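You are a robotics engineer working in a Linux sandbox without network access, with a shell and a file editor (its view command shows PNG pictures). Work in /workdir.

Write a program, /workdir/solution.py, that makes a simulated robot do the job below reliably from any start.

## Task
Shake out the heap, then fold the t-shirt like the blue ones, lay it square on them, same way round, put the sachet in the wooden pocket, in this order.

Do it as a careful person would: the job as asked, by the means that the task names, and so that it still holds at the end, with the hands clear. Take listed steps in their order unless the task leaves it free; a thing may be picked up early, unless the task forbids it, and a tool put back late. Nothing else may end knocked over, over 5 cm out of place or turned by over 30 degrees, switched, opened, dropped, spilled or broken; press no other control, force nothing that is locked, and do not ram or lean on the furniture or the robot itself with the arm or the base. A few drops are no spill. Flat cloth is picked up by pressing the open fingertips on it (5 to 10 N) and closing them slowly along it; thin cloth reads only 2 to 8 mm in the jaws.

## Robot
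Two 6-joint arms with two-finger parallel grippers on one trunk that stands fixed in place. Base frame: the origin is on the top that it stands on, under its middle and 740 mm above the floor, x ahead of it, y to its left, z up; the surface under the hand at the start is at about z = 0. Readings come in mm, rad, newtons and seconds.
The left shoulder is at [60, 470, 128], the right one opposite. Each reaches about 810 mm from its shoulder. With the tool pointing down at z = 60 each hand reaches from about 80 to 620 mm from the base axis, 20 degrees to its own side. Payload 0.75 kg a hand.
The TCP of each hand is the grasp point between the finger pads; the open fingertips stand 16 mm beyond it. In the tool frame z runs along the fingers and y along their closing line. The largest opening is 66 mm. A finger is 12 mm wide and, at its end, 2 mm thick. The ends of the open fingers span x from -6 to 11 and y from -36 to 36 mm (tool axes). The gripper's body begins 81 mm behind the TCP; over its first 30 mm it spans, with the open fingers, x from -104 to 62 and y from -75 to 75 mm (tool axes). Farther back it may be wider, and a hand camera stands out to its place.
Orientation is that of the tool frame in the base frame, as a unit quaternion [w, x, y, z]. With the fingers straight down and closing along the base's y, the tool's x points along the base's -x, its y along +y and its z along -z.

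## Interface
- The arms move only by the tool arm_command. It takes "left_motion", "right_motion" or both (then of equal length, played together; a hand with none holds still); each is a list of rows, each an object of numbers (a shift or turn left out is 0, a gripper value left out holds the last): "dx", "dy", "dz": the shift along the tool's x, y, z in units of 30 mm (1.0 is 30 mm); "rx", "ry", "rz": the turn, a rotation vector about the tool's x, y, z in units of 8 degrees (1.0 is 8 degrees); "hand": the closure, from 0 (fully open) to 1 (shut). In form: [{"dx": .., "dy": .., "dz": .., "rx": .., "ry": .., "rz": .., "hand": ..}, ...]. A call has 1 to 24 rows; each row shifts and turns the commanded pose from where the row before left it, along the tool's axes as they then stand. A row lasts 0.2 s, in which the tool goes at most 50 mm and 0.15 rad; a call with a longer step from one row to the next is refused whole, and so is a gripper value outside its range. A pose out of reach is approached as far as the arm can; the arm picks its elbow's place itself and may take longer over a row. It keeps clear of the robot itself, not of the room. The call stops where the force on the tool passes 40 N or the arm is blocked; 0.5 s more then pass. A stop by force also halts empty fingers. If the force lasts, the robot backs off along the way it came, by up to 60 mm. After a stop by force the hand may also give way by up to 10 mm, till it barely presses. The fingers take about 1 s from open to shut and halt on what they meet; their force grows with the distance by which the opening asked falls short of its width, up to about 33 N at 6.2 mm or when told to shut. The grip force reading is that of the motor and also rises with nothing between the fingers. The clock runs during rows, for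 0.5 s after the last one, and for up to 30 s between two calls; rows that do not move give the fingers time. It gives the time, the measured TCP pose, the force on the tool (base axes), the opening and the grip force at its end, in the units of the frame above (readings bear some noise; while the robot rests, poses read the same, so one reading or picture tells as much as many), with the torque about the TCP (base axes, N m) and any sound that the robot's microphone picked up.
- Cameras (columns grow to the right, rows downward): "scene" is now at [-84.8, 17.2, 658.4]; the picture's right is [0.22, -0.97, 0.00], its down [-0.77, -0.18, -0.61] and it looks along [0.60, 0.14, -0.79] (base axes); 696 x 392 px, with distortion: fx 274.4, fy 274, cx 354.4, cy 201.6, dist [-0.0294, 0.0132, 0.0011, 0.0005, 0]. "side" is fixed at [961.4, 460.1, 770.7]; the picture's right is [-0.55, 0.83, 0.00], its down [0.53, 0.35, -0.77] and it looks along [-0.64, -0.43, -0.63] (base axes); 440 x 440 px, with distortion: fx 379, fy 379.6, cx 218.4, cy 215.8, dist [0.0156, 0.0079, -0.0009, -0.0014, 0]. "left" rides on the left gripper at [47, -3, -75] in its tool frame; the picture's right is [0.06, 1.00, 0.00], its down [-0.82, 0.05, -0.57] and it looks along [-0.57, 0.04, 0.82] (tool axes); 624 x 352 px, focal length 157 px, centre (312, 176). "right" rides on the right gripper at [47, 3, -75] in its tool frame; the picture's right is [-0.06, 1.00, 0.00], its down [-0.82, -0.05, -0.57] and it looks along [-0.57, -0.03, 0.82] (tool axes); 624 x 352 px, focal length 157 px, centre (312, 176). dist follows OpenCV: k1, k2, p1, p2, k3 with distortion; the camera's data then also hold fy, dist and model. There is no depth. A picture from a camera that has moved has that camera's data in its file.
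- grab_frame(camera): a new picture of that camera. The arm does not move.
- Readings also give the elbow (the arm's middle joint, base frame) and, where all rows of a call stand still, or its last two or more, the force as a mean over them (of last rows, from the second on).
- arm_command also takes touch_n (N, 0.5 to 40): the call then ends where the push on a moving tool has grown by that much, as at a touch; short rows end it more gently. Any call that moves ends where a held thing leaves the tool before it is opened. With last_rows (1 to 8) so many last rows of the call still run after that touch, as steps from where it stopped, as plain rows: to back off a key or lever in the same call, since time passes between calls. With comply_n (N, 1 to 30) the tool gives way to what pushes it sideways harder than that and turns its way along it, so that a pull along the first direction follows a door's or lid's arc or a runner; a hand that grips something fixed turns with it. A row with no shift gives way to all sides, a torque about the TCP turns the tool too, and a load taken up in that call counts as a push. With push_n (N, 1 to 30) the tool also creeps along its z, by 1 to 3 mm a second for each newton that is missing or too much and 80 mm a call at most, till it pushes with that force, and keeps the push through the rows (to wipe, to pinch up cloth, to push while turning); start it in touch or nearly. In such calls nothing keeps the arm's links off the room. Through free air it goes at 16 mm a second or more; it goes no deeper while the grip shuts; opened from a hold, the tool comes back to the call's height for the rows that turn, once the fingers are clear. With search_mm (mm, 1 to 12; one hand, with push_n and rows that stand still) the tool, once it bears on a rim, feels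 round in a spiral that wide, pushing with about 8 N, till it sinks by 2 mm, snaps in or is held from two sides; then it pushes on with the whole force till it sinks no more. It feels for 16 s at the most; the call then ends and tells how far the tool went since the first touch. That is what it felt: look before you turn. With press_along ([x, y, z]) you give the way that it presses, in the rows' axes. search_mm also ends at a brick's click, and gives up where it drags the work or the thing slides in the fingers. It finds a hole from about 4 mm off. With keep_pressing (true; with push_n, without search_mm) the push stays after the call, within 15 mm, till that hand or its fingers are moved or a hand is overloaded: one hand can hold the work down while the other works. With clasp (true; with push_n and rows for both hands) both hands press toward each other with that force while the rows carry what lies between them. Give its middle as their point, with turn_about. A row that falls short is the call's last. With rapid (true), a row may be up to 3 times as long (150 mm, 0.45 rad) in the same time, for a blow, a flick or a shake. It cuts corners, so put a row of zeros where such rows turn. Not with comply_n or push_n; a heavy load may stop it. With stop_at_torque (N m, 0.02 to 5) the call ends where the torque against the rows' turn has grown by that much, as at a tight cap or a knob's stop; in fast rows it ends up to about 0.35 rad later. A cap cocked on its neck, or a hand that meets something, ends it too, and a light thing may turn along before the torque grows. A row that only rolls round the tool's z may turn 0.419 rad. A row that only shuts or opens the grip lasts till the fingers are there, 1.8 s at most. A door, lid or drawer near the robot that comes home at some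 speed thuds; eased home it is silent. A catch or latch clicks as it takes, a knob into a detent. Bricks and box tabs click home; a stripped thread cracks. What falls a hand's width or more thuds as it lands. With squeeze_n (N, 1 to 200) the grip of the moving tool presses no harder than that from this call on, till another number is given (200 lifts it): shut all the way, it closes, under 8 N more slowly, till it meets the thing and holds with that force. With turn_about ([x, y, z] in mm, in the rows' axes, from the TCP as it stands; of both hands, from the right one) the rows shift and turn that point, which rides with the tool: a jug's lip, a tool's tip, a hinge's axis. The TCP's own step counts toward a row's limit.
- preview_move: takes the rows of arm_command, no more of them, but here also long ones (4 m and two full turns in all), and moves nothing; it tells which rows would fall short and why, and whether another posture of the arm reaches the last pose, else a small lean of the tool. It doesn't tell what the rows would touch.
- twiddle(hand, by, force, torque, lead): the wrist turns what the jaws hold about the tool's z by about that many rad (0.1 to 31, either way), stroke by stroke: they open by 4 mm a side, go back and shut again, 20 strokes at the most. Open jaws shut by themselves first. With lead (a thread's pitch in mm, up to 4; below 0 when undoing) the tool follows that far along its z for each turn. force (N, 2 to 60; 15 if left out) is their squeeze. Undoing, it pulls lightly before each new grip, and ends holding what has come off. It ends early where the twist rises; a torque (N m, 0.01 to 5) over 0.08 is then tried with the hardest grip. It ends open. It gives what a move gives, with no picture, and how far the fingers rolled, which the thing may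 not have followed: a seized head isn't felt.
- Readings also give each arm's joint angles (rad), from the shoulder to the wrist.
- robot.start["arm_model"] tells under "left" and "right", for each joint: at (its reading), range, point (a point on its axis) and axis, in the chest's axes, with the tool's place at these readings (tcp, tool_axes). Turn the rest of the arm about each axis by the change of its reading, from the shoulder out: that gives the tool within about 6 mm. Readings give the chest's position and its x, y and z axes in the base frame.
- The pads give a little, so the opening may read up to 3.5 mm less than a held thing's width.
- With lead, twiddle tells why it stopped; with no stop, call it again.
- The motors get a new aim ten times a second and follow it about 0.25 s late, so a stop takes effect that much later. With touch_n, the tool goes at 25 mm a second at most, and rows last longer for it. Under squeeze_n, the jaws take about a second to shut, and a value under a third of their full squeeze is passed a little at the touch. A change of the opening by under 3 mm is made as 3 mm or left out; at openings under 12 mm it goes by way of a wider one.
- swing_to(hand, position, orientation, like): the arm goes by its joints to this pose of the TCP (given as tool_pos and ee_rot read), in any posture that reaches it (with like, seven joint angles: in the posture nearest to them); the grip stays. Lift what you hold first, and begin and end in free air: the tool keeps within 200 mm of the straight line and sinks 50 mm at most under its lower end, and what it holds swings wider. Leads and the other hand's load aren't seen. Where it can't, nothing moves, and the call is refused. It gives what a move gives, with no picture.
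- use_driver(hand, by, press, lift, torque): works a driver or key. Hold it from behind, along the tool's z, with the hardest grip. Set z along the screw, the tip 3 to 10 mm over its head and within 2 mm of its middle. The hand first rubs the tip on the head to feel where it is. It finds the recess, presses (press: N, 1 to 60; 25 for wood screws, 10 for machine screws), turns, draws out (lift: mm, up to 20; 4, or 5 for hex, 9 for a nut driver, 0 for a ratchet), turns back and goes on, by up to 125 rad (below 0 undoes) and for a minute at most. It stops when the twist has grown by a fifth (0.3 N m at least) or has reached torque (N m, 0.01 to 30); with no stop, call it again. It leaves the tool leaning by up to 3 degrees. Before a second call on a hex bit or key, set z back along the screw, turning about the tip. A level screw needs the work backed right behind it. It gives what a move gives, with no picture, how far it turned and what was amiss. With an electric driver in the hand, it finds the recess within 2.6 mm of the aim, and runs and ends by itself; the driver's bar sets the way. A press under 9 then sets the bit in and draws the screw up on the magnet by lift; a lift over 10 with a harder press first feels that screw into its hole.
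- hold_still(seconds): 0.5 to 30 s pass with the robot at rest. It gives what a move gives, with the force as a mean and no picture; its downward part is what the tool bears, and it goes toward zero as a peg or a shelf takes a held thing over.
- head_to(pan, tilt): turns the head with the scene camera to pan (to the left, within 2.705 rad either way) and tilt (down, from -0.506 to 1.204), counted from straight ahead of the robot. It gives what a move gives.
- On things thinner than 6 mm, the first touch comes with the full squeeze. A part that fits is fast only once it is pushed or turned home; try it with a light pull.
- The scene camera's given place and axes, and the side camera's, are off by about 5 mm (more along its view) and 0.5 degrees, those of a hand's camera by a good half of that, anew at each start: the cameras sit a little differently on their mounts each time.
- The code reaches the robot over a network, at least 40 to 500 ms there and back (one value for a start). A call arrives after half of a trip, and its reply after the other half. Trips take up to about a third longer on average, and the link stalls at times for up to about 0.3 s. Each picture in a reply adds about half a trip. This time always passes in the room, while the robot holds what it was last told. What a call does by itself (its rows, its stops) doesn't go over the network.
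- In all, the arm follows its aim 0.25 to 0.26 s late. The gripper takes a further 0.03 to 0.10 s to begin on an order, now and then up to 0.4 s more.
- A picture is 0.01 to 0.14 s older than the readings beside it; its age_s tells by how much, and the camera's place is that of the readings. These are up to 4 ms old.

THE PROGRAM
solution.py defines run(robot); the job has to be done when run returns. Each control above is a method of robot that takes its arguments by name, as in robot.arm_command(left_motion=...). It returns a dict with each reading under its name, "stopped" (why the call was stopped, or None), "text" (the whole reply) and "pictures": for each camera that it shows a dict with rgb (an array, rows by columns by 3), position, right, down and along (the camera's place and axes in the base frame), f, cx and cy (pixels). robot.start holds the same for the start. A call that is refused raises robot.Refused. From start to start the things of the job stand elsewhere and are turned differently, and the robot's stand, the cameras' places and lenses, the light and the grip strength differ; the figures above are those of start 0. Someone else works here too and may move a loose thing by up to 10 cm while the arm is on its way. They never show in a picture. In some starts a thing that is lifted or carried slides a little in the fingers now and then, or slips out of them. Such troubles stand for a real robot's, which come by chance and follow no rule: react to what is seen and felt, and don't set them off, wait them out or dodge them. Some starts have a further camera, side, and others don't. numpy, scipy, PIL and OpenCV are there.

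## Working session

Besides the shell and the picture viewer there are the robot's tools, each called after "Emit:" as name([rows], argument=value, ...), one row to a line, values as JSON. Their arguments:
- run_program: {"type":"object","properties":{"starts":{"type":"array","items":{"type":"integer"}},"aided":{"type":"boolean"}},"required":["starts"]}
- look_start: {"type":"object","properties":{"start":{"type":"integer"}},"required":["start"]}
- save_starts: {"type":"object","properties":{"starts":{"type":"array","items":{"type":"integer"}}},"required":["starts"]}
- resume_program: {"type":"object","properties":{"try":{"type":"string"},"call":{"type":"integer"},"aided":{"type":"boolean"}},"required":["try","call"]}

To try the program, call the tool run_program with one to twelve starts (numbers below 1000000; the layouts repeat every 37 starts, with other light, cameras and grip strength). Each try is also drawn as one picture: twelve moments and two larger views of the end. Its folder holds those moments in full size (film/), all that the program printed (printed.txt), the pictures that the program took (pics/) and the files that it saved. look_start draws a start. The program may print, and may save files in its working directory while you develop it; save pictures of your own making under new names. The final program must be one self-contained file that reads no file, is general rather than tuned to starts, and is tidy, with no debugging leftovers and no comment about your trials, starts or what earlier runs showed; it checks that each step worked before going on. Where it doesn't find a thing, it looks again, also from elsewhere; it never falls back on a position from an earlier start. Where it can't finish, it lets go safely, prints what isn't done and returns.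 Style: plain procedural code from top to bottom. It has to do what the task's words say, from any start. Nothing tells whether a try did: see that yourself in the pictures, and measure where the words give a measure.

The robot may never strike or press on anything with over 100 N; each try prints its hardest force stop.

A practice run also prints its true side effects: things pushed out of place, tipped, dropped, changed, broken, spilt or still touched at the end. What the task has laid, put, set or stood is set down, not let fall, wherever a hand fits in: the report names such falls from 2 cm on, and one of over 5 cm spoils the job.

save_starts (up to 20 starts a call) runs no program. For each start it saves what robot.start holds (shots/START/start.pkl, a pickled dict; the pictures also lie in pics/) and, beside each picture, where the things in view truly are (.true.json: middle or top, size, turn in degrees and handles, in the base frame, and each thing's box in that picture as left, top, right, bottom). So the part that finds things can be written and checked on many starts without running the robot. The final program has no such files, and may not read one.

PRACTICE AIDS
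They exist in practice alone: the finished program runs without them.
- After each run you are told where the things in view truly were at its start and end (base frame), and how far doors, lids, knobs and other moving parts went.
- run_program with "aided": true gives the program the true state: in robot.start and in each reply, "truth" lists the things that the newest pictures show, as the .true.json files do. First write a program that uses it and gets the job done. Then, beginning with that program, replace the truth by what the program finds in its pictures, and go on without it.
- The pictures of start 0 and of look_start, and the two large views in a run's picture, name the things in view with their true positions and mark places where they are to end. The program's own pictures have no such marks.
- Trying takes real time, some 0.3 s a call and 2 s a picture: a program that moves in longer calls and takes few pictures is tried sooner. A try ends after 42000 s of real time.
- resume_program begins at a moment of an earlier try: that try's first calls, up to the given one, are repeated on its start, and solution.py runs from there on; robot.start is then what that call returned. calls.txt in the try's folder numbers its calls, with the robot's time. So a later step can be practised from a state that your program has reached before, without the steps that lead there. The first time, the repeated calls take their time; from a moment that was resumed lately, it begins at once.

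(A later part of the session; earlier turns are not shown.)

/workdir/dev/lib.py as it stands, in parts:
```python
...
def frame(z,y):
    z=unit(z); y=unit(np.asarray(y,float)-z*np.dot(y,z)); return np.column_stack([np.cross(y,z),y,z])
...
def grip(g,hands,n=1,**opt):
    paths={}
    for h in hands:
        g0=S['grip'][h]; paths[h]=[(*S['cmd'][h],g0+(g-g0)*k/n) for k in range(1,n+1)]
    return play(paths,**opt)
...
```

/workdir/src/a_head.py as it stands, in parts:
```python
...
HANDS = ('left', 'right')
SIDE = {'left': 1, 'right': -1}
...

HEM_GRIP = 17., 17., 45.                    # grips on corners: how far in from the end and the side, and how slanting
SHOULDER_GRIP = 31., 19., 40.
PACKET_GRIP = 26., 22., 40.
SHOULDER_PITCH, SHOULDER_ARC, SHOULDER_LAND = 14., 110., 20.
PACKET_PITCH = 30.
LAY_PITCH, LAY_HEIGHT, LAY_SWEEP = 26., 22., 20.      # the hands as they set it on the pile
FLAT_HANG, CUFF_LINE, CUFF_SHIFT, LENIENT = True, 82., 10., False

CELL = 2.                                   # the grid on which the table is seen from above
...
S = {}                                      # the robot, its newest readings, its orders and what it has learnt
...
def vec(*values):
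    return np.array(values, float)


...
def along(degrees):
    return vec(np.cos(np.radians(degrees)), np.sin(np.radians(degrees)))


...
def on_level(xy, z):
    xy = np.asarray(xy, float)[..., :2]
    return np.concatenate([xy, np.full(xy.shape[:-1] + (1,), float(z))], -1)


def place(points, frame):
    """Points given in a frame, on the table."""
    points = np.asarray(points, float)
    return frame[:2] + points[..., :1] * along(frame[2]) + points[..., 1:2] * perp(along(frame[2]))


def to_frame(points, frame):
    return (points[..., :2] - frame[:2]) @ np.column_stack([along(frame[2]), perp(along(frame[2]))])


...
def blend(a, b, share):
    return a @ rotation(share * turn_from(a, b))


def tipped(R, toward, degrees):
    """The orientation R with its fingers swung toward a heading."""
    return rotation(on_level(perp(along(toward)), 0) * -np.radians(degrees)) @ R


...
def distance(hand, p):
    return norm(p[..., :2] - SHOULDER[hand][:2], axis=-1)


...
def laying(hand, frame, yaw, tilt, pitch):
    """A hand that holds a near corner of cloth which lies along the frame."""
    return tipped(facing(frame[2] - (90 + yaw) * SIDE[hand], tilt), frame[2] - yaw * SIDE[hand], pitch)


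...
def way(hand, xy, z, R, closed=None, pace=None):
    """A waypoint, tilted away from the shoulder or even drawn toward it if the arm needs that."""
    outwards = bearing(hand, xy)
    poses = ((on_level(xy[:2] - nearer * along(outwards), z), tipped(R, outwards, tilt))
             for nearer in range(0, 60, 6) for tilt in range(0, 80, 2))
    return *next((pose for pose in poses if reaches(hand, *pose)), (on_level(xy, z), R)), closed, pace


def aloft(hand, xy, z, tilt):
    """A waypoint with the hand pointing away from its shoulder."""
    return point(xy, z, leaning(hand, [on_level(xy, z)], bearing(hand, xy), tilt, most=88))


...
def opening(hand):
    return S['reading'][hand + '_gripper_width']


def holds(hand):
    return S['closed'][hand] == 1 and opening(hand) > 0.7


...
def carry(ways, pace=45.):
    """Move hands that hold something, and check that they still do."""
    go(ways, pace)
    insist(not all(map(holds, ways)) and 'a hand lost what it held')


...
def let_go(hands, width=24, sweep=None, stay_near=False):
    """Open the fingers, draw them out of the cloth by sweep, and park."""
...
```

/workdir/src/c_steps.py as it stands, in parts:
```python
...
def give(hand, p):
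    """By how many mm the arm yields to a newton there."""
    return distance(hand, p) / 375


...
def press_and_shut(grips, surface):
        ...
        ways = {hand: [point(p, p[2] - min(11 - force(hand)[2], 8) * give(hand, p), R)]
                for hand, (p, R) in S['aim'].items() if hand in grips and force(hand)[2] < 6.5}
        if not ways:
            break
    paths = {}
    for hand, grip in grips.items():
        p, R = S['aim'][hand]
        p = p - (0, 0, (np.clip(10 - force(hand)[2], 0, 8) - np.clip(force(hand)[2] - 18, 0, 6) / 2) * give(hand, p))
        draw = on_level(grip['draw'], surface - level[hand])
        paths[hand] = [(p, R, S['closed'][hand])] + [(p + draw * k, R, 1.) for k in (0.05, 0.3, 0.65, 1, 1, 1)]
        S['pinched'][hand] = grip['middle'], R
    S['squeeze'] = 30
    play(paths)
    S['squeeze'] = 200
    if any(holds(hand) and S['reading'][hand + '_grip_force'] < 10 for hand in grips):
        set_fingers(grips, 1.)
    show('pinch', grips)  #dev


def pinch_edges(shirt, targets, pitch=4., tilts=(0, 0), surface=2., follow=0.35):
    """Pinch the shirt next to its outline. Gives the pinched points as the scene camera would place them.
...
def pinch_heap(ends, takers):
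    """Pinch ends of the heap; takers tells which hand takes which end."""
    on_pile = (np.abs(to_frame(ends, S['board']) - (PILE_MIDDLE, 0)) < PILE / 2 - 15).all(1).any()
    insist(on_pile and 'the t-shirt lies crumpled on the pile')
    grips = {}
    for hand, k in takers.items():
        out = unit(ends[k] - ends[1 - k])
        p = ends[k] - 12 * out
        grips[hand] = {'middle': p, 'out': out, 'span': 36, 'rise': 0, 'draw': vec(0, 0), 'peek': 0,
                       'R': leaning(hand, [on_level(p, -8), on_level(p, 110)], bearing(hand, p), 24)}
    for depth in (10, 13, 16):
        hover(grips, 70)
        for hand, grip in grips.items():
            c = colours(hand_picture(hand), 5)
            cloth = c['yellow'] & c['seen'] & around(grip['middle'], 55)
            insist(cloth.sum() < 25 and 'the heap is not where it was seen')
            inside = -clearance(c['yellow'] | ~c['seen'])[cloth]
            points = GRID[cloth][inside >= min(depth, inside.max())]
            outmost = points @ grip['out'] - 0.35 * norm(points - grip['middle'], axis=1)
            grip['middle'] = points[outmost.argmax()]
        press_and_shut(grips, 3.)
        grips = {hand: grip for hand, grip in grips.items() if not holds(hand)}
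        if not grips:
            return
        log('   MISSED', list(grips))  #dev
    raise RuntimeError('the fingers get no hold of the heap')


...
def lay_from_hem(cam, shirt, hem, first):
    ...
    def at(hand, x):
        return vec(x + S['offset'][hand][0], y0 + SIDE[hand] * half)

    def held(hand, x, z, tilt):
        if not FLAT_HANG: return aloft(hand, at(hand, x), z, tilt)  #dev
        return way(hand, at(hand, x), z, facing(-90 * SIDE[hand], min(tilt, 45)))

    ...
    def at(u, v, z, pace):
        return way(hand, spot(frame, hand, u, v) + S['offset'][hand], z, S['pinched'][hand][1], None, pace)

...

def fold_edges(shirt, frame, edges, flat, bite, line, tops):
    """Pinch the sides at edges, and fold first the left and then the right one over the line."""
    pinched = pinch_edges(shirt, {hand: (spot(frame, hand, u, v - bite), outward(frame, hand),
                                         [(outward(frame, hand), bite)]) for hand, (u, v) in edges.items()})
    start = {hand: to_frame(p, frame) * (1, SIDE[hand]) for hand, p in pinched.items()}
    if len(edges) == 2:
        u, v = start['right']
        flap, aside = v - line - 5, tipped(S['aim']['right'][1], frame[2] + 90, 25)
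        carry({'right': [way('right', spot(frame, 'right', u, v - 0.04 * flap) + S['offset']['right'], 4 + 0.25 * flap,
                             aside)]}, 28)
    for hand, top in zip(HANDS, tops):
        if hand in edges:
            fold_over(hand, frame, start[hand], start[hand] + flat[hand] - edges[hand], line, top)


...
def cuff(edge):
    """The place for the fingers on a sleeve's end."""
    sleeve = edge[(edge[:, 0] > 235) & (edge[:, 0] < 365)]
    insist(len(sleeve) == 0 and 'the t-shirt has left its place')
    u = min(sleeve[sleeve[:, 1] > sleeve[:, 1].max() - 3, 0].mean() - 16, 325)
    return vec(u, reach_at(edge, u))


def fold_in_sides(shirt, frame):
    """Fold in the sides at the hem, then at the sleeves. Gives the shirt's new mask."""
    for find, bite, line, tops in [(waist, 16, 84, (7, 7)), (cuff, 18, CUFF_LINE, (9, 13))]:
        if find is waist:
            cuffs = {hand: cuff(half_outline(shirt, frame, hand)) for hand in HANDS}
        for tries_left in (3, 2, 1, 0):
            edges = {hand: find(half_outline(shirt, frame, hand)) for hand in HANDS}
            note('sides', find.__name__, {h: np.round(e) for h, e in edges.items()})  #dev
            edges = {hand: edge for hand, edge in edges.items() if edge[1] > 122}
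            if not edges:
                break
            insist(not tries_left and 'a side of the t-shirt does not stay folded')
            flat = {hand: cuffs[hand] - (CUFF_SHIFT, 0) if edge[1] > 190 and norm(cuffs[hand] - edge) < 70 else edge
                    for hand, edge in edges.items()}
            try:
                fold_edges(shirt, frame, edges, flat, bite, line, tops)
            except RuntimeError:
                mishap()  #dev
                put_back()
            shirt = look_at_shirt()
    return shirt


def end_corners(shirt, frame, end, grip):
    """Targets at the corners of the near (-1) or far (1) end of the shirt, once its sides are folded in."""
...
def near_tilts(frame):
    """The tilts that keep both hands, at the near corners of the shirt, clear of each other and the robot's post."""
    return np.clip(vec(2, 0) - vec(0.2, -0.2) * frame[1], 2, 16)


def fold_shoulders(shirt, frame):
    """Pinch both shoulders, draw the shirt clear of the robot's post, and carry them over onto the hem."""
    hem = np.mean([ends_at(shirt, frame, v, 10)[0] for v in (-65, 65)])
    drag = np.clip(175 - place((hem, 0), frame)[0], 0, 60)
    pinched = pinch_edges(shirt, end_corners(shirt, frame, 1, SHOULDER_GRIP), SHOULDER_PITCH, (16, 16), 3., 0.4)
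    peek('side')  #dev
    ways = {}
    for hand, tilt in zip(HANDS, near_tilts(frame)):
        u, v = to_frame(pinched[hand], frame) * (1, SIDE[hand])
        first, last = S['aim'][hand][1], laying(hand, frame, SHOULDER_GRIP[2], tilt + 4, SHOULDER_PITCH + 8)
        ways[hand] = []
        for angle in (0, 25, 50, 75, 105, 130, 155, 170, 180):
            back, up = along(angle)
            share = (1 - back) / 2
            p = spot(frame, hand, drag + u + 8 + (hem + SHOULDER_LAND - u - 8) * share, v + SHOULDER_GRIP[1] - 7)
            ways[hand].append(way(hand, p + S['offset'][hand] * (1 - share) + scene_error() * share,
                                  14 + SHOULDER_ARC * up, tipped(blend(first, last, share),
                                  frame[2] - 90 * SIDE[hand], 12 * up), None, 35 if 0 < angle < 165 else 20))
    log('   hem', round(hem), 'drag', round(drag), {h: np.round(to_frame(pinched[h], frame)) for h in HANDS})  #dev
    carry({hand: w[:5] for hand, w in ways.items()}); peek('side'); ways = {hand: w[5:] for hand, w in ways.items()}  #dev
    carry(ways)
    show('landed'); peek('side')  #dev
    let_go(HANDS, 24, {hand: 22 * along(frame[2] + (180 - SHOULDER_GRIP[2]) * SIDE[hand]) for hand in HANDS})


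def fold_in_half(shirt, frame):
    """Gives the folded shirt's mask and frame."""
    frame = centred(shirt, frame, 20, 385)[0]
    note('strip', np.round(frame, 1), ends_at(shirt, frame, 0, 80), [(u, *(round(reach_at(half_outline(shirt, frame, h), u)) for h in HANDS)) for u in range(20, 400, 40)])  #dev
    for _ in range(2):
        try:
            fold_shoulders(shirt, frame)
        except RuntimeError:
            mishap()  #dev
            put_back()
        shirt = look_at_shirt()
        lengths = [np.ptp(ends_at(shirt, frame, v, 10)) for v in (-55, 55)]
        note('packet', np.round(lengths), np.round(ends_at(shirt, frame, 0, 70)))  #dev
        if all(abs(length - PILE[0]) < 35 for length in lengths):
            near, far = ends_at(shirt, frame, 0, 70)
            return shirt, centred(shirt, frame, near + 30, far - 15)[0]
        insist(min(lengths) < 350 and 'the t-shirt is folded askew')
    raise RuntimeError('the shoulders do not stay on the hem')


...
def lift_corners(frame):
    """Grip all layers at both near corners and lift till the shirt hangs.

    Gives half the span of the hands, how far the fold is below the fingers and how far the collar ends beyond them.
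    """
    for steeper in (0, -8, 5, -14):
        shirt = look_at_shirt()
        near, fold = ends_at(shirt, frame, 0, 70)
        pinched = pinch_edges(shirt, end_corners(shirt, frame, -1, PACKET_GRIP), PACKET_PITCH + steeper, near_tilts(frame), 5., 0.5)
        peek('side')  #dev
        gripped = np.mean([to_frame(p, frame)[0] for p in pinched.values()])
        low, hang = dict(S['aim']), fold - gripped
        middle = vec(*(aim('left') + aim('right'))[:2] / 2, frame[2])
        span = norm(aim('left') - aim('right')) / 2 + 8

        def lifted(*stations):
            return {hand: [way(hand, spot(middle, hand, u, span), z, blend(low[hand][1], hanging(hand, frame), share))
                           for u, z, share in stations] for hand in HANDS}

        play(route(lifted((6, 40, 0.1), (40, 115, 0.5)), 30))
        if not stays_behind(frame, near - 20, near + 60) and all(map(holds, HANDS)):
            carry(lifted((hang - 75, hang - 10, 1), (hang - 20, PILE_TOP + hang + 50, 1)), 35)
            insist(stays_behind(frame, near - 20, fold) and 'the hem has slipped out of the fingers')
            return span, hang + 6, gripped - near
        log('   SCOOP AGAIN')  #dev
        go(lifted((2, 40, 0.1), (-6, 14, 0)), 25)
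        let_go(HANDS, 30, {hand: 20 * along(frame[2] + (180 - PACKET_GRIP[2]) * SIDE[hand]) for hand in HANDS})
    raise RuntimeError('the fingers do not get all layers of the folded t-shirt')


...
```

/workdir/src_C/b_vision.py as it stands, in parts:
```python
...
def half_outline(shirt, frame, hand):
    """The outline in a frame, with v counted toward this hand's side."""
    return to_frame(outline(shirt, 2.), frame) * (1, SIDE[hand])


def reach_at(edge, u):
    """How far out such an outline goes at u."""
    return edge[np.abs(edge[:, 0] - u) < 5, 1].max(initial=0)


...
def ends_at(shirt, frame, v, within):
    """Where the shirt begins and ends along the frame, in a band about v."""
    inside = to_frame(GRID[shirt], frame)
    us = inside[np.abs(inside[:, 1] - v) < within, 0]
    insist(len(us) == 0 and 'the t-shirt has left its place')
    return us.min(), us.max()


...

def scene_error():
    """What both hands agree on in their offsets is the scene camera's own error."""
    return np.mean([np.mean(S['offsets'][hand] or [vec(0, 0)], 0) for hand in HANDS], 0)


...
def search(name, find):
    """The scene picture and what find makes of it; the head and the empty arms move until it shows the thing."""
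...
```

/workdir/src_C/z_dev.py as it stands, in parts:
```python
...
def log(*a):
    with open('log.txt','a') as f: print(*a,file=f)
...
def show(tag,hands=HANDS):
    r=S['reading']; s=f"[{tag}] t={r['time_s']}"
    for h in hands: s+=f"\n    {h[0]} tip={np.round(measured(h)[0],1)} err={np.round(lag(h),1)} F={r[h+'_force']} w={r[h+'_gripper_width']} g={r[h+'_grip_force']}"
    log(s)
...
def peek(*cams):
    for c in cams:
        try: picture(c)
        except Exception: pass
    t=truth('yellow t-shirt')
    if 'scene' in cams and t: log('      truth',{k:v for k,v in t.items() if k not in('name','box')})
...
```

```bash
cd /workdir; grep -l "push_n" dev/*.py runs/*/solution.py | head; grep -n "push_n" dev/*.py | head; sed -n 118,135p runs/020_start10/calls.txt | cut -c1-200; cat dev/dry7.py; cat dev/pin.py | head -40
```

```text
dev/e1.py
runs/005_start17/solution.py
dev/e1.py:12:        grip(0.4,[h],n=8,push_n=7); show('press')
dev/e1.py:13:        grip(1.0,[h],n=8,push_n=7); show('pinch')
"""dry run of solution.py (dev build) in a painted world; checks reach, rows, clearances"""
import sys,glob,os,traceback; sys.path.insert(0,'/workdir/dev')
from fake import *
from tv import load
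import cv2
from multiprocessing import Pool
FLAT=[(0,158),(248,158),(245,195),(330,230),(385,135),(425,55),(412,0)]
def one(n):
    out=[]; spec=importlib.util.spec_from_file_location('sol','/workdir/solution.py'); m=importlib.util.module_from_spec(spec); spec.loader.exec_module(m)
    f=Fake(n); f.st['text']=''; vec=m.vec; T={t['name']:t for t in f.start['truth']}
    for h in m.HANDS: f.st[h+'_grip_force']=30; f.st[h+'_force']=[0,0,11]
    keys=os.environ.get('K','reach,STOP,MISHAP,Trace,not found,MISSED,AGAIN').split(',')
    def lg(*a):
        s=' '.join(map(str,a))
        if any(k in s for k in keys): out.append(s)
    m.log=lg; m.peek=lambda *a:None
    real=f.start['pictures']['scene']; table=m.find_table(real); b=T['linen board']
    pk=T.get('wooden pocket'); a=(pk['yaw']-90) if pk else b['yaw']-90; a=(a+90)%180-90
    W=dict(board=vec(*(np.array(b['centre'][:2])-129*m.along(a)),a),shirt=np.array(T['yellow t-shirt']['corners'])[:,:2],z=4,sachet=vec(*T['sachet']['centre'][:2],T['sachet']['yaw']),front=False)
    table=cv2.fillConvexPoly(np.zeros(table.shape,np.uint8),cv2.convexHull(m.cells(np.vstack([m.GRID[table],[[-50,400],[-50,-380]]])).astype(np.int32)),1)>0
    m.S['table']=table; hs=m.find_shirt(real)
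    if hs is not None and hs.sum()*4>24000: W['shirt']=m.outline(hs,8.)
    def sym(half,x): return m.place(np.array(half+[(u,-v) for u,v in half[::-1]],float),x)
    def render(cam,hide=False):
        H,Wd=cam['rgb'].shape[:2]; v,u=np.indices((H,Wd)); d=((u-cam['cx'])/cam['f'])[...,None]*cam['right']+((v-cam['cy'])/cam['f'])[...,None]*cam['down']+cam['along']
        img=np.full((H,Wd,3),(40,30,25),np.uint8)
        def paint(mask,z,col):
            t=(z-cam['position'][2])/np.minimum(d[...,2],-1e-3); c=m.cells(cam['position']+d*t[...,None]).astype(np.float32)
            img[(cv2.remap(mask.astype(np.uint8),c,None,cv2.INTER_NEAREST)>0)&(t>0)]=col
        poly=lambda P:cv2.fillPoly(np.zeros(table.shape,np.uint8),[(m.cells(P)*16).round().astype(np.int32)],1,shift=4)
        paint(table,0,(170,170,168)); paint(poly(sym([(-41,115),(299,115)],W['board'])),4,(215,165,115))
        pile=vec(*m.place((177,-2),W['board']),W['board'][2])
        for z in(10,26,42): paint(poly(sym([(-112,48),(-88,90),(100,89),(110,78)],pile)),z,(120,160,215))
        if not hide:
            P=sym([(-112,48),(-88,95),(110,95)],pile) if W['z']>50 else W['shirt']; paint(poly(P),W['z'],(225,205,80))
            if W['front']: paint(m.around(m.place((280,0),W['x']),17),4,(230,110,80))
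        paint(poly(sym([(-32,21),(32,21)],W['sachet'])),11,(130,100,170)); cam['rgb']=img; return cam
    def grab(camera):
        f.t+=0.2
        if camera=='scene':
            pan,tilt=m.S['view']; al=vec(np.cos(pan)*np.cos(tilt),np.sin(pan)*np.cos(tilt),-np.sin(tilt)); ri=vec(np.sin(pan),-np.cos(pan),0)
            if W.get('sliding'): W['board']=m.S['board']
            cam=dict(rgb=real['rgb'],position=np.array(real['position']),along=al,right=ri,down=np.cross(al,ri),f=274.,cx=354.,cy=201.); return {'pictures':{camera:render(cam,m.holds('left') and m.holds('right'))}}
        p,R=m.measured(camera); s=m.SIDE[camera]
        cam=dict(rgb=np.zeros((352,624,3)),position=p+R@vec(47,-3*s,-91),right=R@vec(.06*s,1,0),down=R@vec(-.82,.05*s,-.57),along=R@vec(-.57,.04*s,.82),f=157.,cx=312.,cy=176.)
        return {'pictures':{camera:render(cam,m.holds(camera) and m.S['squeeze']!=9)}}
    f.grab_frame=grab; times=[]
    def after(name,fn,before=None):
        g=getattr(m,name)
        def w(*a,**k):
            if before: before(*a)
            W['step']=name; r=g(*a,**k); fn(*a); times.append(f'{name}:{f.t:.0f}'); return r
        setattr(m,name,w)
    cp=m.choose_place
    def choose(*a): W['at']=cp(*a); return W['at']
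    m.choose_place=choose
    after('spread_heap',lambda *a:W.update(shirt=sym([(0,158),(248,158),(310,215),(315,0)],vec(W['at'][0]+320,W['at'][1],180))))
    after('draw_nearer',lambda *a:W.update(shirt=W['shirt']+(-80,-80)))
    flip=[bool(os.environ.get('FLIP'))]
    def laid(*a): W['x']=vec(*W['at'],0); W.update(shirt=sym(FLAT,W['x']),front=flip[0]); flip[0]=False
    after('lay_from_hem',laid)
    after('lay_crosswise',lambda *a:W.update(front=False,shirt=sym([(0,158),(248,158),(260,0)],vec(350,58,-90))))
    after('fold_edges',lambda *a:W.update(shirt=sym([(0,94),(100,94)]+FLAT[1:] if a[4]==16 else [(0,94),(400,94),(425,55),(412,0)],W['x'])))
    after('fold_shoulders',lambda *a:W.update(shirt=sym([(0,55),(10,94),(218,94)],vec(W['x'][0]+np.clip(175-W["x"][0],0,60)-10,W['x'][1],0))))
    after('slide_board',lambda *a:W.update(sliding=False),lambda *a:W.update(sliding=True))
    after('lift_corners',lambda *a:None); after('lay_on_pile',lambda *a:W.update(z=64))
    after('take_sachet',lambda *a:None); after('hand_across',lambda *a:W.update(sachet=vec(265,15,0))); after('put_in_pocket',lambda *a:W.update(sachet=W['board']+(0,0,90)))
    pts=np.array([[x,y,z] for x in(26,46,66) for y in(-22,0,22) for z in(-97,-68)]+[[s*20,t*75,-81] for s in(-1,1) for t in(-1,1)]+[[x,s*25,-81] for s in(-1,1) for x in(-104,-70)]+[[0,0,16],[0,0,-30]],float)
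    cmd=f.arm_command; worst={}
    def ac(left_motion=None,right_motion=None,**o):
        for i in range(len(left_motion or right_motion)):
            r=cmd(left_motion and left_motion[i:i+1],right_motion and right_motion[i:i+1],**o); f.t-=0.7; B={}
            def rec(k,d):
                if d<worst.get(k,(1e9,))[0]: worst[k]=(round(float(d)),W.get('step'),round(f.t))
            for h in m.HANDS:
                q=r[h+'_ee_rot']; R=Rot.from_quat([*q[1:],q[0]]).as_matrix(); B[h]=P=np.array(r[h+'_tool_pos'])+pts@R.T
                Q=np.c_[np.abs(m.to_frame(P,W['board'])-(177,0))-m.PILE/2,P[:,2]-max(50,W['z']+14)]
                if not(W.get('step')=='lay_on_pile'): rec('pile',(np.linalg.norm(np.maximum(Q,0),axis=1)+np.minimum(Q.max(1),0)).min() if not W.get('sliding') else 99)
                rec('table',P[:-2,2].min()); j=m.joints(h,P[-2],R)
                if j is None or j[1]>1.21 or j[2]<0.66 or j[2]>2.95 or abs(j[3])>2.9 or j[4]>2.18 or abs(j[5])>3.05: rec('joint '+h+str(None if j is None else np.round(j,1)) if 0 else 'joint '+h,-1); worst.setdefault('q',None if j is None else np.round(j,2).tolist())
                wr=P[-2]-216*R[:,2]; L=np.linspace(m.SHOULDER[h],wr,30); rec('pole',min(np.linalg.norm(L[:,:2],axis=1).min(),np.linalg.norm(P[:,:2],axis=1).min()))
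                if m.S['squeeze']==9 and r[h+'_gripper_width']<=5: f.st[h+'_gripper_width']=r[h+'_gripper_width']=42
            rec('hands',np.linalg.norm(B['left'][:,None]-B['right'],axis=-1).min())
        f.t+=0.7; return r
    f.arm_command=ac; m.CAP=999; m.print=lambda *a:out.append('PRINT '+str(a))
    m.run(f)
    return f"== {n} t={f.t:.0f} {' '.join(times) if os.environ.get('T') else times[-1:]} {worst}\n"+''.join('    '+l[:1500 if 'Trace' in l else 200]+'\n' for l in out[:int(os.environ.get('N',6))])
if __name__=='__main__':
    ns=list(map(int,sys.argv[1:])) or range(37)
    with Pool(min(len(ns),os.cpu_count())) as p:
        for s in p.imap(one,ns): print(s,end='')
"""pin.py runs.. : plan view of the hand picture before each pinch, with the fingertips at [down] (green) and [pinch] (red)"""
import sys,glob,re; sys.path.insert(0,'/workdir/dev')
from tv import *
ims=[]; only=[a for a in sys.argv[1:] if not a.startswith('runs')]
for r in [a for a in sys.argv[1:] if a.startswith('runs')]:
    L=open(r+'/log.txt').read().splitlines(); calls=[l.split() for l in open(r+'/calls.txt') if l[0].isdigit()]
    pics=sorted(f for f in glob.glob(r+'/pics/*.png') if '/000_' not in f); gt=[float(c[1]) for c in calls if c[3]=='grab_frame']
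    def rows(i):
        o={}
        for l in L[i+1:i+3]:
            m=re.match(r'    ([lr]) p=\[([^\]]*)\] err=\[([^\]]*)\].*F=\[([^\]]*)\] w=([\d.]+) g=([\d.-]+)',l)
            if not m: break
            o[m[1]]=(A(*map(float,m[2].split())),float(m[4].split(',')[2]),float(m[5]),float(m[6]))
        return o
    for i,l in enumerate(L):
        if l.startswith('[down]'):
            t=float(re.search(r't=([\d.]+)',l)[1]); d=rows(i); j=next(k for k in range(i,len(L)) if L[k].startswith('[pinch]')); p=rows(j)
            for h in d:
                f=[f for f,tt in zip(pics,gt) if tt<t and f.endswith({'l':'left.png','r':'right.png'}[h])][-1]; c=load(f)
                if 'miss' in only and p[h][2]>1.7: continue
                y=unit(c['right']*0.998+c['down']*0.05*(1 if h=='l' else -1)+c['along']*0.04*(1 if h=='l' else -1)); z=unit(-0.57*c['down']+0.82*c['along'])
                m=d[h][0]+16*z; im=top(c,4,(m[0]-50,m[0]+50),(m[1]-50,m[1]+50),0.625)[:160,:160,::-1].copy(); px=lambda q:(int((m[1]+50-q[1])/0.625),int((m[0]+50-q[0])/0.625)); x=np.cross(y,z)
                for s in(-1,1): q=m+s*y*d[h][2]/2; cv2.line(im,px(q-6*x),px(q+8*x),(0,255,0),1)
                cv2.circle(im,px(p[h][0]+16*z),2,(0,0,255),-1)
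                cv2.putText(im,f"{r.split('start')[-1]}{h} t{t:.0f} w{p[h][2]}",(2,12),0,0.45,(0,0,255) if p[h][2]<1 else (255,0,0),1); cv2.putText(im,f"z{m[2]:.0f}>{(p[h][0]+16*z)[2]:.0f} F{p[h][1]:.0f} g{p[h][3]:.0f}",(2,154),0,0.42,(255,0,0),1); ims.append(im)
k=12
while len(ims)%k: ims.append(ims[0]*0)
cv2.imwrite('view/m.png',np.vstack([np.hstack(ims[i:i+k]) for i in range(0,len(ims),k)]))
```

```bash
cd /workdir; cat > dev/pst.py <<'E'
"""pst.py runs..: one line per pinch"""
import sys,re,numpy as np,collections
rows=[]
for r in sys.argv[1:]:
    step='?'; last={}; nd=collections.Counter(); t0=0
    L=open(r+'/log.txt').read().splitlines()
    for i,l in enumerate(L):
        m=re.match(r'== [\d.]+ (shake out \w+|sides \w+|strip|packet)',l)
        if m: step=m[1]
        if l.startswith('[down]') or l.startswith('[pinch]'):
            t=float(l.split('=')[1])
            for k in L[i+1:i+3]:
                m=re.match(r'    ([lr]) tip=\[([^\]]*)\] err=\[([^\]]*)\] F=\[([^\]]*)\] w=([\d.]+) g=([\d.-]+)',k)
                if not m: break
                d=(np.array(m[2].split(),float),np.array(m[3].split(),float),np.array(m[4].split(','),float),float(m[5]))
                if l.startswith('[down]'): last[m[1]]=d; nd[m[1]]+=1
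                else:
                    a=last[m[1]]; rows.append((r.split('start')[-1],step,m[1],d[3],nd.pop(m[1]),a[2][2],d[2][2],np.linalg.norm(d[1][:2]-a[1][:2]),np.linalg.norm(d[0][:2]-a[0][:2]),a[3],round(t-t0,1),a[0][0]))
            t0=t
by=collections.defaultdict(list)
for x in rows: by[x[1],x[2]].append(x)
for k,v in sorted(by.items()):
    ok=[x for x in v if x[3]>.7]; print(k,len(v),'miss',len(v)-len(ok),'w',np.round(np.percentile([x[3] for x in ok],[10,50,90]),1),'F0 %.0f F1 %.0f derr %.0f move %.0f'%tuple(np.median([x[5:9] for x in ok],0)))
    for x in v:
        if x[3]<=.7: print('      MISS',x[0],'n',x[4],'F0 %.0f F1 %.0f derr %.0f move %.0f span %.0f dt %.1f x %.0f'%x[5:])
print('slow',[(x[0],x[1],x[2],x[10],x[3]) for x in rows if x[10]>4.5])
E
python3 dev/pst.py runs/020_*; python3 dev/pst.py runs/018_*
```

```text
('packet', 'l') 13 miss 2 w [1.7 2.  2.9] F0 17 F1 7 derr 3 move 23
      MISS 8 n 2 F0 28 F1 3 derr 2 move 24 span 48 dt 2.0 x 178
      MISS 8 n 1 F0 7 F1 5 derr 4 move 24 span 45 dt 2.0 x 189
('packet', 'r') 11 miss 0 w [1.7 2.5 3.4] F0 21 F1 5 derr 4 move 22
('shake out None', 'l') 14 miss 2 w [1.7 3.2 5.4] F0 12 F1 11 derr 4 move 4
      MISS 10 n 2 F0 23 F1 11 derr 9 move 9 span 36 dt 2.8 x 415
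      MISS 7 n 2 F0 19 F1 12 derr 12 move 12 span 36 dt 6.8 x 259
('shake out None', 'r') 16 miss 3 w [2.  2.3 3.4] F0 10 F1 12 derr 3 move 3
      MISS 11 n 2 F0 11 F1 9 derr 3 move 3 span 36 dt 2.7 x 346
      MISS 12 n 1 F0 8 F1 8 derr 3 move 3 span 36 dt 2.8 x 422
      MISS 23 n 2 F0 12 F1 12 derr 3 move 3 span 36 dt 2.9 x 364
('shake out spread', 'l') 16 miss 3 w [2.  2.3 3.2] F0 13 F1 11 derr 6 move 11
      MISS 12 n 3 F0 12 F1 11 derr 9 move 9 span 34 dt 2.8 x 431
      MISS 12 n 2 F0 9 F1 11 derr 8 move 9 span 32 dt 2.6 x 429
      MISS 12 n 1 F0 14 F1 6 derr 22 move 2 span 42 dt 2.2 x 431
('shake out spread', 'r') 16 miss 3 w [1.6 1.8 2.3] F0 12 F1 12 derr 8 move 10
      MISS 0 n 3 F0 12 F1 14 derr 10 move 7 span 34 dt 2.6 x 494
      MISS 0 n 1 F0 8 F1 12 derr 9 move 9 span 32 dt 2.7 x 500
      MISS 0 n 2 F0 20 F1 12 derr 21 move 0 span 41 dt 2.0 x 507
('sides cuff', 'l') 13 miss 1 w [1.8 2.  2.6] F0 11 F1 9 derr 3 move 12
      MISS 12 n 1 F0 16 F1 8 derr 2 move 13 span 27 dt 8.1 x 392
('sides cuff', 'r') 13 miss 1 w [1.4 2.1 2.5] F0 15 F1 11 derr 4 move 11
      MISS 0 n 1 F0 10 F1 11 derr 5 move 9 span 26 dt 2.5 x 432
('sides waist', 'l') 13 miss 1 w [1.8 2.  2.2] F0 17 F1 12 derr 2 move 11
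      MISS 10 n 1 F0 21 F1 19 derr 10 move 3 span 25 dt 2.9 x 175
('sides waist', 'r') 13 miss 1 w [2.  2.1 2.2] F0 16 F1 13 derr 2 move 10
      MISS 11 n 2 F0 30 F1 -1 derr 7 move 3 span 25 dt 2.6 x 163
('strip', 'l') 18 miss 7 w [2.4 2.6 3.1] F0 9 F1 11 derr 9 move 14
      MISS 10 n 2 F0 14 F1 13 derr 34 move 12 span 39 dt 2.2 x 526
      MISS 12 n 2 F0 19 F1 11 derr 8 move 16 span 39 dt 2.2 x 496
      MISS 14 n 1 F0 15 F1 11 derr 9 move 14 span 40 dt 2.2 x 553
      MISS 16 n 1 F0 14 F1 10 derr 9 move 14 span 39 dt 2.2 x 562
      MISS 2 n 3 F0 10 F1 14 derr 10 move 15 span 40 dt 2.2 x 518
      MISS 23 n 2 F0 14 F1 12 derr 10 move 13 span 39 dt 2.3 x 550
      MISS 7 n 2 F0 18 F1 12 derr 8 move 16 span 39 dt 1.9 x 533
('strip', 'r') 12 miss 0 w [2.  2.6 2.9] F0 13 F1 11 derr 7 move 16
slow [('12', 'shake out None', 'r', 8.0, 5.9), ('12', 'sides cuff', 'l', 8.1, 0.0), ('12', 'sides cuff', 'r', 8.1, 3.4), ('14', 'shake out None', 'l', 8.0, 5.6), ('14', 'shake out None', 'r', 8.0, 2.2), ('14', 'sides waist', 'l', 7.0, 2.4), ('14', 'sides waist', 'r', 7.0, 2.2), ('16', 'shake out None', 'l', 8.1, 6.0), ('16', 'shake out None', 'r', 8.1, 1.8), ('16', 'sides cuff', 'l', 7.0, 1.8), ('16', 'sides cuff', 'r', 7.0, 2.4), ('22', 'sides cuff', 'l', 6.8, 3.1), ('22', 'sides cuff', 'r', 6.8, 2.4), ('23', 'shake out spread', 'l', 8.1, 3.4), ('23', 'shake out spread', 'r', 8.1, 1.8), ('23', 'sides cuff', 'l', 8.2, 2.6), ('23', 'sides cuff', 'r', 8.2, 1.3), ('7', 'shake out None', 'l', 6.8, 0.0), ('7', 'shake out None', 'r', 6.8, 3.4)]
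('packet', 'l') 17 miss 0 w [2.2 3.4 6.7] F0 15 F1 6 derr 3 move 26
('packet', 'r') 15 miss 1 w [3.3 5.4 7.8] F0 16 F1 11 derr 7 move 23
      MISS 54 n 2 F0 17 F1 11 derr 6 move 28 span 58 dt 2.2 x 510
('shake out None', 'l') 13 miss 0 w [2.1 3.  5.9] F0 13 F1 12 derr 4 move 4
('shake out None', 'r') 13 miss 1 w [2.2 2.7 3.2] F0 11 F1 11 derr 3 move 3
      MISS 25 n 1 F0 9 F1 9 derr 3 move 3 span 36 dt 7.7 x 536
('shake out spread', 'l') 13 miss 1 w [1.9 2.  2.4] F0 13 F1 12 derr 6 move 10
      MISS 28 n 2 F0 17 F1 12 derr 18 move 3 span 26 dt 2.6 x 430
('shake out spread', 'r') 12 miss 0 w [1.8 2.  2.7] F0 15 F1 14 derr 7 move 8
('sides cuff', 'l') 12 miss 0 w [1.8 2.  2.5] F0 16 F1 10 derr 3 move 12
('sides cuff', 'r') 14 miss 0 w [2.  2.3 3.3] F0 15 F1 12 derr 3 move 11
('sides waist', 'l') 14 miss 0 w [1.7 2.1 2.4] F0 18 F1 11 derr 3 move 10
('sides waist', 'r') 14 miss 0 w [1.9 2.1 2.4] F0 24 F1 13 derr 2 move 10
('strip', 'l') 12 miss 0 w [1.8 3.  3.5] F0 16 F1 10 derr 6 move 11
('strip', 'r') 12 miss 0 w [1.7 2.2 3.2] F0 15 F1 10 derr 3 move 11
slow [('25', 'shake out None', 'l', 7.7, 6.3), ('25', 'shake out None', 'r', 7.7, 0.0), ('25', 'shake out None', 'r', 7.6, 4.0), ('25', 'sides cuff', 'l', 6.8, 1.7), ('25', 'sides cuff', 'r', 6.8, 1.7), ('25', 'sides cuff', 'r', 6.8, 2.3), ('36', 'shake out None', 'l', 7.8, 3.0), ('36', 'shake out None', 'r', 7.8, 2.5), ('46', 'shake out None', 'l', 7.7, 6.0), ('46', 'shake out None', 'r', 7.7, 2.9), ('46', 'sides cuff', 'l', 7.8, 2.6), ('46', 'sides cuff', 'r', 7.8, 2.9), ('57', 'shake out None', 'l', 7.6, 5.3), ('57', 'shake out None', 'r', 7.6, 2.2), ('57', 'sides cuff', 'l', 6.8, 2.1), ('57', 'sides cuff', 'r', 6.8, 2.3)]
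```

```bash
cd /workdir; wc -l runs/020_start10/calls.txt; tail -22 runs/020_start10/calls.txt | cut -c1-200; python3 dev/sheet.py runs/020_start10 103 105 108 124 126 127
```

```text
105 runs/020_start10/calls.txt
84 151.7 s arm_command
85 152.0 s grab_frame
86 155.1 s arm_command
87 155.3 s grab_frame
88 163.8 s arm_command
89 164.0 s grab_frame
90 164.6 s grab_frame
91 165.3 s grab_frame
92 167.7 s arm_command
93 167.9 s grab_frame
94 169.8 s arm_command
95 172.6 s arm_command
96 175.7 s arm_command
97 176.0 s grab_frame
98 179.1 s arm_command
99 179.4 s grab_frame
100 180.0 s grab_frame
101 180.6 s grab_frame
102 183.6 s arm_command
103 183.8 s grab_frame
104 184.3 s grab_frame
105 186.2 s arm_command
```

View /workdir/view/m.png

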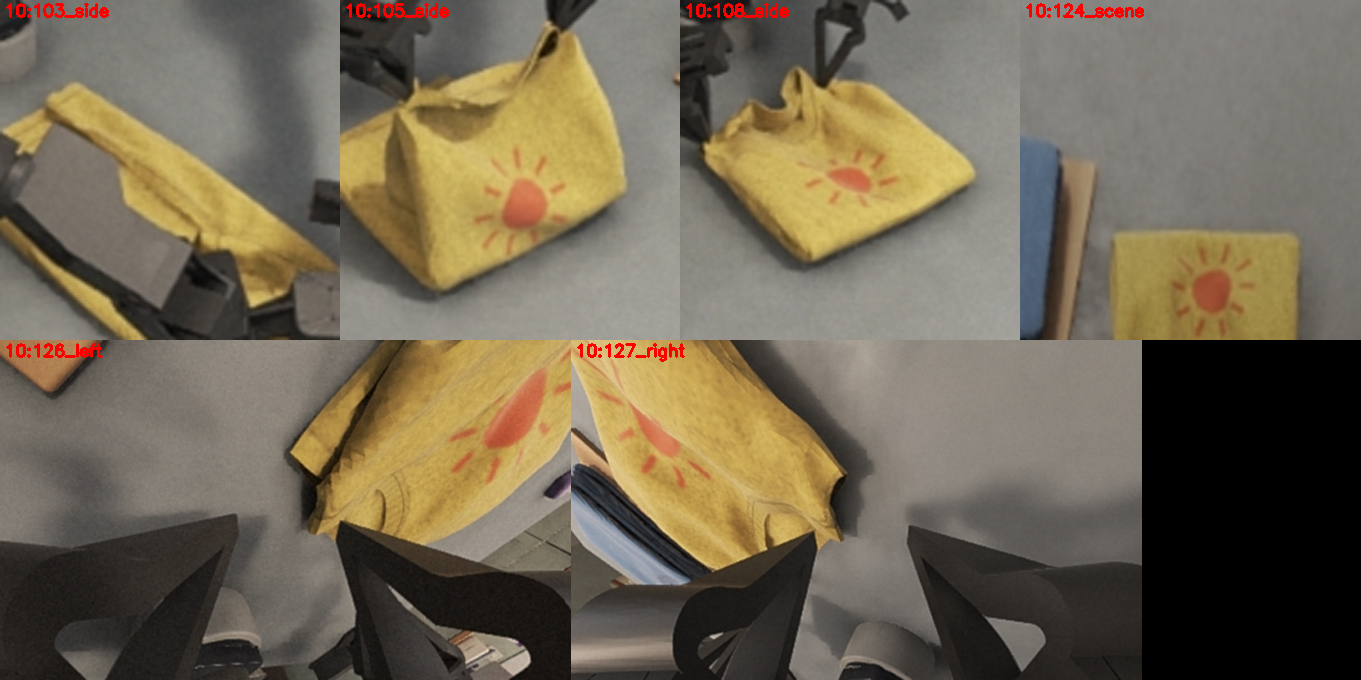

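```bash
cd /workdir; cat > dev/offs.py <<'E'
import sys,re,numpy as np
D=[]
for r in sys.argv[1:]:
    step='?'; d={}
    for l in open(r+'/log.txt'):
        m=re.match(r'== [\d.]+ (shake out \w+|sides \w+|strip|packet)',l)
        if m: step=m[1].split()[-1]
        m=re.match(r'   match (\w+) \[([^\]]*)\]',l)
        if m: d.setdefault((step,m[1][0]),np.array(m[2].split(),float))
    if ('packet','l') in d:
        D.append(d); print(r[-2:],*[f"| {s} {d.get((s,'l'))} {d.get((s,'r'))}" for s in('spread','waist','cuff','strip','packet')])
for h in 'lr':
    P=np.array([d['packet',h] for d in D])
    for name,f in [('waist',lambda d:d['waist',h]),('own mean',lambda d:np.mean([v for (s,k),v in d.items() if k==h and s!='packet'],0)),('scene',lambda d:np.mean([v for (s,k),v in d.items() if s!='packet'],0)),('strip',lambda d:d['strip',h])]:
        e=P-np.array([f(d) for d in D]); print(h,name,'mean',np.round(np.median(e,0),1),'sd',np.round(e.std(0),1))
E
python3 dev/offs.py runs/020_*
```

```text
t0 | spread [-14.   0.] [-10.  -6.] | waist [-16.  -8.] [ -6. -12.] | cuff [-14.  -6.] [-10.  -4.] | strip [-14.   2.] [-10.  -2.] | packet [-20. -12.] [10. -4.]
10 | spread [-4. 14.] [-4.  4.] | waist [ 6. 16.] [12. -6.] | cuff [ 0. 10.] [2. 2.] | strip [-2. 10.] [-4.  4.] | packet [20. 26.] [14.  0.]
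11 | spread [-6.  0.] [-8. -2.] | waist [-2.  0.] [-6. -2.] | cuff [-4.  0.] [-10.   2.] | strip [-4.  2.] [-14.   4.] | packet [0. 8.] [14.  0.]
14 | spread [ -2. -16.] [ 8. -2.] | waist [ -8. -22.] [6. 4.] | cuff [  0. -18.] [ 6. -2.] | strip [ 12. -22.] [10. -4.] | packet [-6. -8.] [-4.  6.]
16 | spread [ -4. -14.] [ 2. -4.] | waist [ -6. -12.] [ 2. -8.] | cuff [  2. -20.] [ 4. -4.] | strip [  8. -18.] [6. 0.] | packet [-12.  -6.] [ 6. -6.]
19 | spread [ -6. -12.] [ -4. -10.] | waist [ -6. -12.] [  0. -10.] | cuff [ -8. -12.] [-4. -4.] | strip [-10. -10.] [-4. -4.] | packet [ -6. -18.] [ 8. -8.]
t2 | spread [-14.  -6.] [-10. -10.] | waist [ 0. -4.] [-14.  -8.] | cuff [-12. -10.] [-14.  -4.] | strip [-20.  -4.] [-10.  -4.] | packet [-10.  -6.] [-4. -4.]
22 | spread [-6. -4.] [ 2. 12.] | waist [-4. -6.] [0. 8.] | cuff [ 0. -2.] [ 2. 10.] | strip [-4. -2.] [ 2. 18.] | packet [ 0. 10.] [-6.  8.]
t7 | spread [ 4. 16.] [8. 2.] | waist [ 2. 16.] [6. 0.] | cuff [ 4. 16.] [4. 4.] | strip [ 0. 16.] [12.  8.] | packet [12. 16.] [8. 2.]
t8 | spread [-6.  4.] [ 4. 12.] | waist [-6.  2.] [ 0. 16.] | cuff [-4.  4.] [ 2. 12.] | strip [-2.  2.] [ 2. 18.] | packet [0. 8.] [-6. 28.]
l waist mean [2. 6.] sd [6.9 7.2]
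l own mean mean [2.5 6.2] sd [8.5 7.7]
l scene mean [1.1 3.1] sd [9.1 7.6]
l strip mean [4. 6.] sd [12.3  9.5]
r waist mean [3. 2.] sd [9.3 3.5]
r own mean mean [ 5.2 -0.8] sd [11.2  4.9]
r scene mean [6.  1.8] sd [10.1  8.2]
r strip mean [ 3. -4.] sd [13.3  6.3]
```

```bash
cd /workdir; grep -ho " w=0\.[0-9] g=[0-9.]*" runs/020_*/log.txt runs/018_*/log.txt | sort | uniq -c | sort -k2 | head -30
cp -r src src_020
python3 - <<'E'
import re
a=open('src/a_head.py').read()
a=a.replace("""HEM_GRIP = 17., 17., 45.                    # grips on corners: how far in from the end and the side, and how slanting
SHOULDER_GRIP = 31., 19., 40.
PACKET_GRIP = 26., 22., 40.
SHOULDER_PITCH, SHOULDER_ARC, SHOULDER_LAND = 14., 110., 20.
PACKET_PITCH = 30.
LAY_PITCH, LAY_HEIGHT, LAY_SWEEP = 26., 22., 20.      # the hands as they set it on the pile
FLAT_HANG, CUFF_LINE, CUFF_SHIFT, LENIENT = True, 82., 10., False
""","""HEM_GRIP = 15., 18., 72.                    # grips on corners: how far in from the end and the side, and how slanting
SHOULDER_GRIP = 31., 19., 40.
PACKET_GRIP = 34., 28., 60.
SHOULDER_PITCH, SHOULDER_ARC, SHOULDER_LAND = 7., 160., 14.
PACKET_PITCH, PACKET_FOLLOW = 12., 0.35
LAY_PITCH, LAY_HEIGHT, LAY_SWEEP = 26., 22., 20.      # the hands as they set it on the pile
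CUFF = np.array([300., 232.])               # where a cuff is on the flat shirt, from the middle of the hem
""")
a=a.replace("opening(hand) > 0.7","opening(hand) > 0.35")
open('src/a_head.py','w').write(a)

b=open('src/b_vision.py').read()
b=b.replace('''def scene_error():
    """What both hands agree on in their offsets is the scene camera's own error."""
    return np.mean([np.mean(S['offsets'][hand] or [vec(0, 0)], 0) for hand in HANDS], 0)
''','''def usual_offset(hands=HANDS):
    """How far these hands have on average found things from where the scene camera puts them."""
    return np.mean([np.mean(S['offsets'][hand] or [vec(0, 0)], 0) for hand in hands], 0)
''')
open('src/b_vision.py','w').write(b)

c=open('src/c_steps.py').read()
c=c.replace('scene_error()','usual_offset()')
c=c.replace("return distance(hand, p) / 375","return (distance(hand, p) / 460) ** 2")
c=c.replace("""        draw = on_level(grip['draw'], surface - level[hand])
        paths[hand] = [(p, R, S['closed'][hand])] + [(p + draw * k, R, 1.) for k in (0.05, 0.3, 0.65, 1, 1, 1)]
""","""        draw = on_level(grip['draw'], -grip['rise'])
        paths[hand] = [(p, R, S['closed'][hand])] + [(p + draw * k, R, 1.) for k in (0.1, 0.35, 0.65, 0.85, 0.93, 1)]
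""")
c=c.replace("'span': 36, 'rise': 0, 'draw': vec(0, 0), 'peek': 0,","'span': 36, 'rise': 0, 'draw': -4 * out, 'peek': 0,")
c=c.replace("""        if not FLAT_HANG: return aloft(hand, at(hand, x), z, tilt)  #dev
""","")
# sides
c=c.replace("""    for find, bite, line, tops in [(waist, 16, 84, (7, 7)), (cuff, 18, CUFF_LINE, (9, 13))]:
        if find is waist:
            cuffs = {hand: cuff(half_outline(shirt, frame, hand)) for hand in HANDS}
""","""    for find, bite, line, tops in (waist, 16, 87, (7, 7)), (cuff, 18, 80, (9, 13)):
""")
c=c.replace("""            flat = {hand: cuffs[hand] - (CUFF_SHIFT, 0) if edge[1] > 190 and norm(cuffs[hand] - edge) < 70 else edge
                    for hand, edge in edges.items()}
            try:
                fold_edges(shirt, frame, edges, flat, bite, line, tops)
""","""            try:
                fold_edges(shirt, frame, edges, bite, line, tops)
""")
c=c.replace("def fold_edges(shirt, frame, edges, flat, bite, line, tops):","def fold_edges(shirt, frame, edges, bite, line, tops):")
c=c.replace("start[hand] + flat[hand] - edges[hand], line, top)","start[hand] + smoothed_out(edges[hand]) - edges[hand], line, top)")
c=c.replace('''def fold_edges(''','''def smoothed_out(edge):
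    """Where a point of the outline would be on the flat shirt; a sleeve with its end turned in lies farther up."""
    if edge[0] < 200 or edge[1] < 170:
        return edge
    return CUFF if edge[0] < CUFF[0] else edge + (0, 12)


def fold_edges(''')
i=c.index('def fold_shoulders'); j=c.index('def fold_in_half')
c=c[:i]+'''def hem_middle(shirt, frame):
    """The middle of the folded shirt's near end."""
    u = np.mean([ends_at(shirt, frame, v, 10)[0] for v in (-60, 60)])
    left, right = (np.mean([reach_at(half_outline(shirt, frame, hand), u + k) for k in (20, 35, 50)]) for hand in HANDS)
    return vec(u, (left - right) / 2)


def fold_shoulders(shirt, frame):
    """Pinch both shoulders, draw the shirt clear of the robot's post, and carry them over onto the hem."""
    hem = hem_middle(shirt, frame)
    drag = vec(np.clip(185 - place(hem, frame)[0], 0, 70), 0)
    pinched = pinch_edges(shirt, end_corners(shirt, frame, 1, SHOULDER_GRIP), SHOULDER_PITCH, (16, 16), 3., 0.4)
    start = {hand: to_frame(p, frame) for hand, p in pinched.items()}
    first, half = dict(S['aim']), (start['left'] - start['right'])[1] / 2 + 6

    def arc(angles, hem):
        ways = {hand: [] for hand in HANDS}
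        for hand, tilt in zip(HANDS, near_tilts(frame)):
            p0 = place(start[hand] + drag + (8, 6 * SIDE[hand]), frame) + S['offset'][hand]
            p1 = place(hem + (SHOULDER_LAND, half * SIDE[hand]), frame) + usual_offset([hand])
            last = laying(hand, frame, SHOULDER_GRIP[2], tilt + 4, 22)
            for angle in angles:
                back, up = along(angle)
                R = tipped(blend(first[hand][1], last, (1 - back) / 2), frame[2] - 90 * SIDE[hand], 12 * up)
                ways[hand].append(way(hand, p0 + (p1 - p0) * (1 - back) / 2, 14 + SHOULDER_ARC * up, R, None,
                                      35 if 0 < angle < 165 else 20))
        carry(ways)

    log('   hem', np.round(hem), 'drag', np.round(drag), start, half)  #dev
    arc((0, 25, 50, 75, 95), hem + drag)
    hem = hem_middle(search('t-shirt', find_shirt)[1], frame)
    log('   hem now', np.round(hem)); peek('side')  #dev
    arc((115, 135, 155, 170, 180), hem)
    show('landed'); peek('side')  #dev
    let_go(HANDS, 24, {hand: 22 * along(frame[2] + (180 - SHOULDER_GRIP[2]) * SIDE[hand]) for hand in HANDS})


'''+c[j:]
c=c.replace("PACKET_PITCH + steeper, near_tilts(frame), 5., 0.5)","PACKET_PITCH + steeper, near_tilts(frame), 5., PACKET_FOLLOW)")
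c=c.replace("for steeper in (0, -8, 5, -14):","for steeper in (0, 7, -5, 12):")
open('src/c_steps.py','w').write(c)
E
grep -n "search(" src/*.py | head -20
```

```text
      2  w=0.0 g=17.2
      1  w=0.0 g=19.3
      1  w=0.0 g=19.5
      1  w=0.0 g=23.0
      1  w=0.0 g=23.4
      1  w=0.0 g=24.0
      1  w=0.0 g=24.1
      1  w=0.0 g=24.4
      1  w=0.0 g=24.5
      1  w=0.0 g=24.6
      1  w=0.0 g=24.7
      2  w=0.0 g=25.5
      2  w=0.0 g=25.6
      3  w=0.0 g=25.7
      2  w=0.0 g=25.8
      4  w=0.0 g=25.9
      2  w=0.0 g=26.1
      2  w=0.0 g=26.2
      1  w=0.0 g=3.9
      2  w=0.3 g=0.0
      1  w=0.4 g=27.5
      1  w=0.7 g=33.1
      1  w=0.7 g=33.3
src/b_vision.py:365:def search(name, find):
src/b_vision.py:382:    return search('t-shirt', find_shirt)[1]
src/b_vision.py:390:    S['board'] = search('board', find)[1]
src/c_steps.py:245:        cam, shirt = search('t-shirt', find_shirt)
src/c_steps.py:394:    hem = hem_middle(search('t-shirt', find_shirt)[1], frame)
src/c_steps.py:586:    shirt = search('t-shirt', lambda cam: find_shirt(cam, PILE_TOP + 14))[1]
src/c_steps.py:601:    pile = search('pile', lambda cam: find_pile(cam, board))[1]
src/c_steps.py:673:        sachet = search('sachet', lambda cam: find_sachet(cam, grown(S['table'], 10)))[1]
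src/c_steps.py:704:        S['table'] = search('table', find_table)[1]
```

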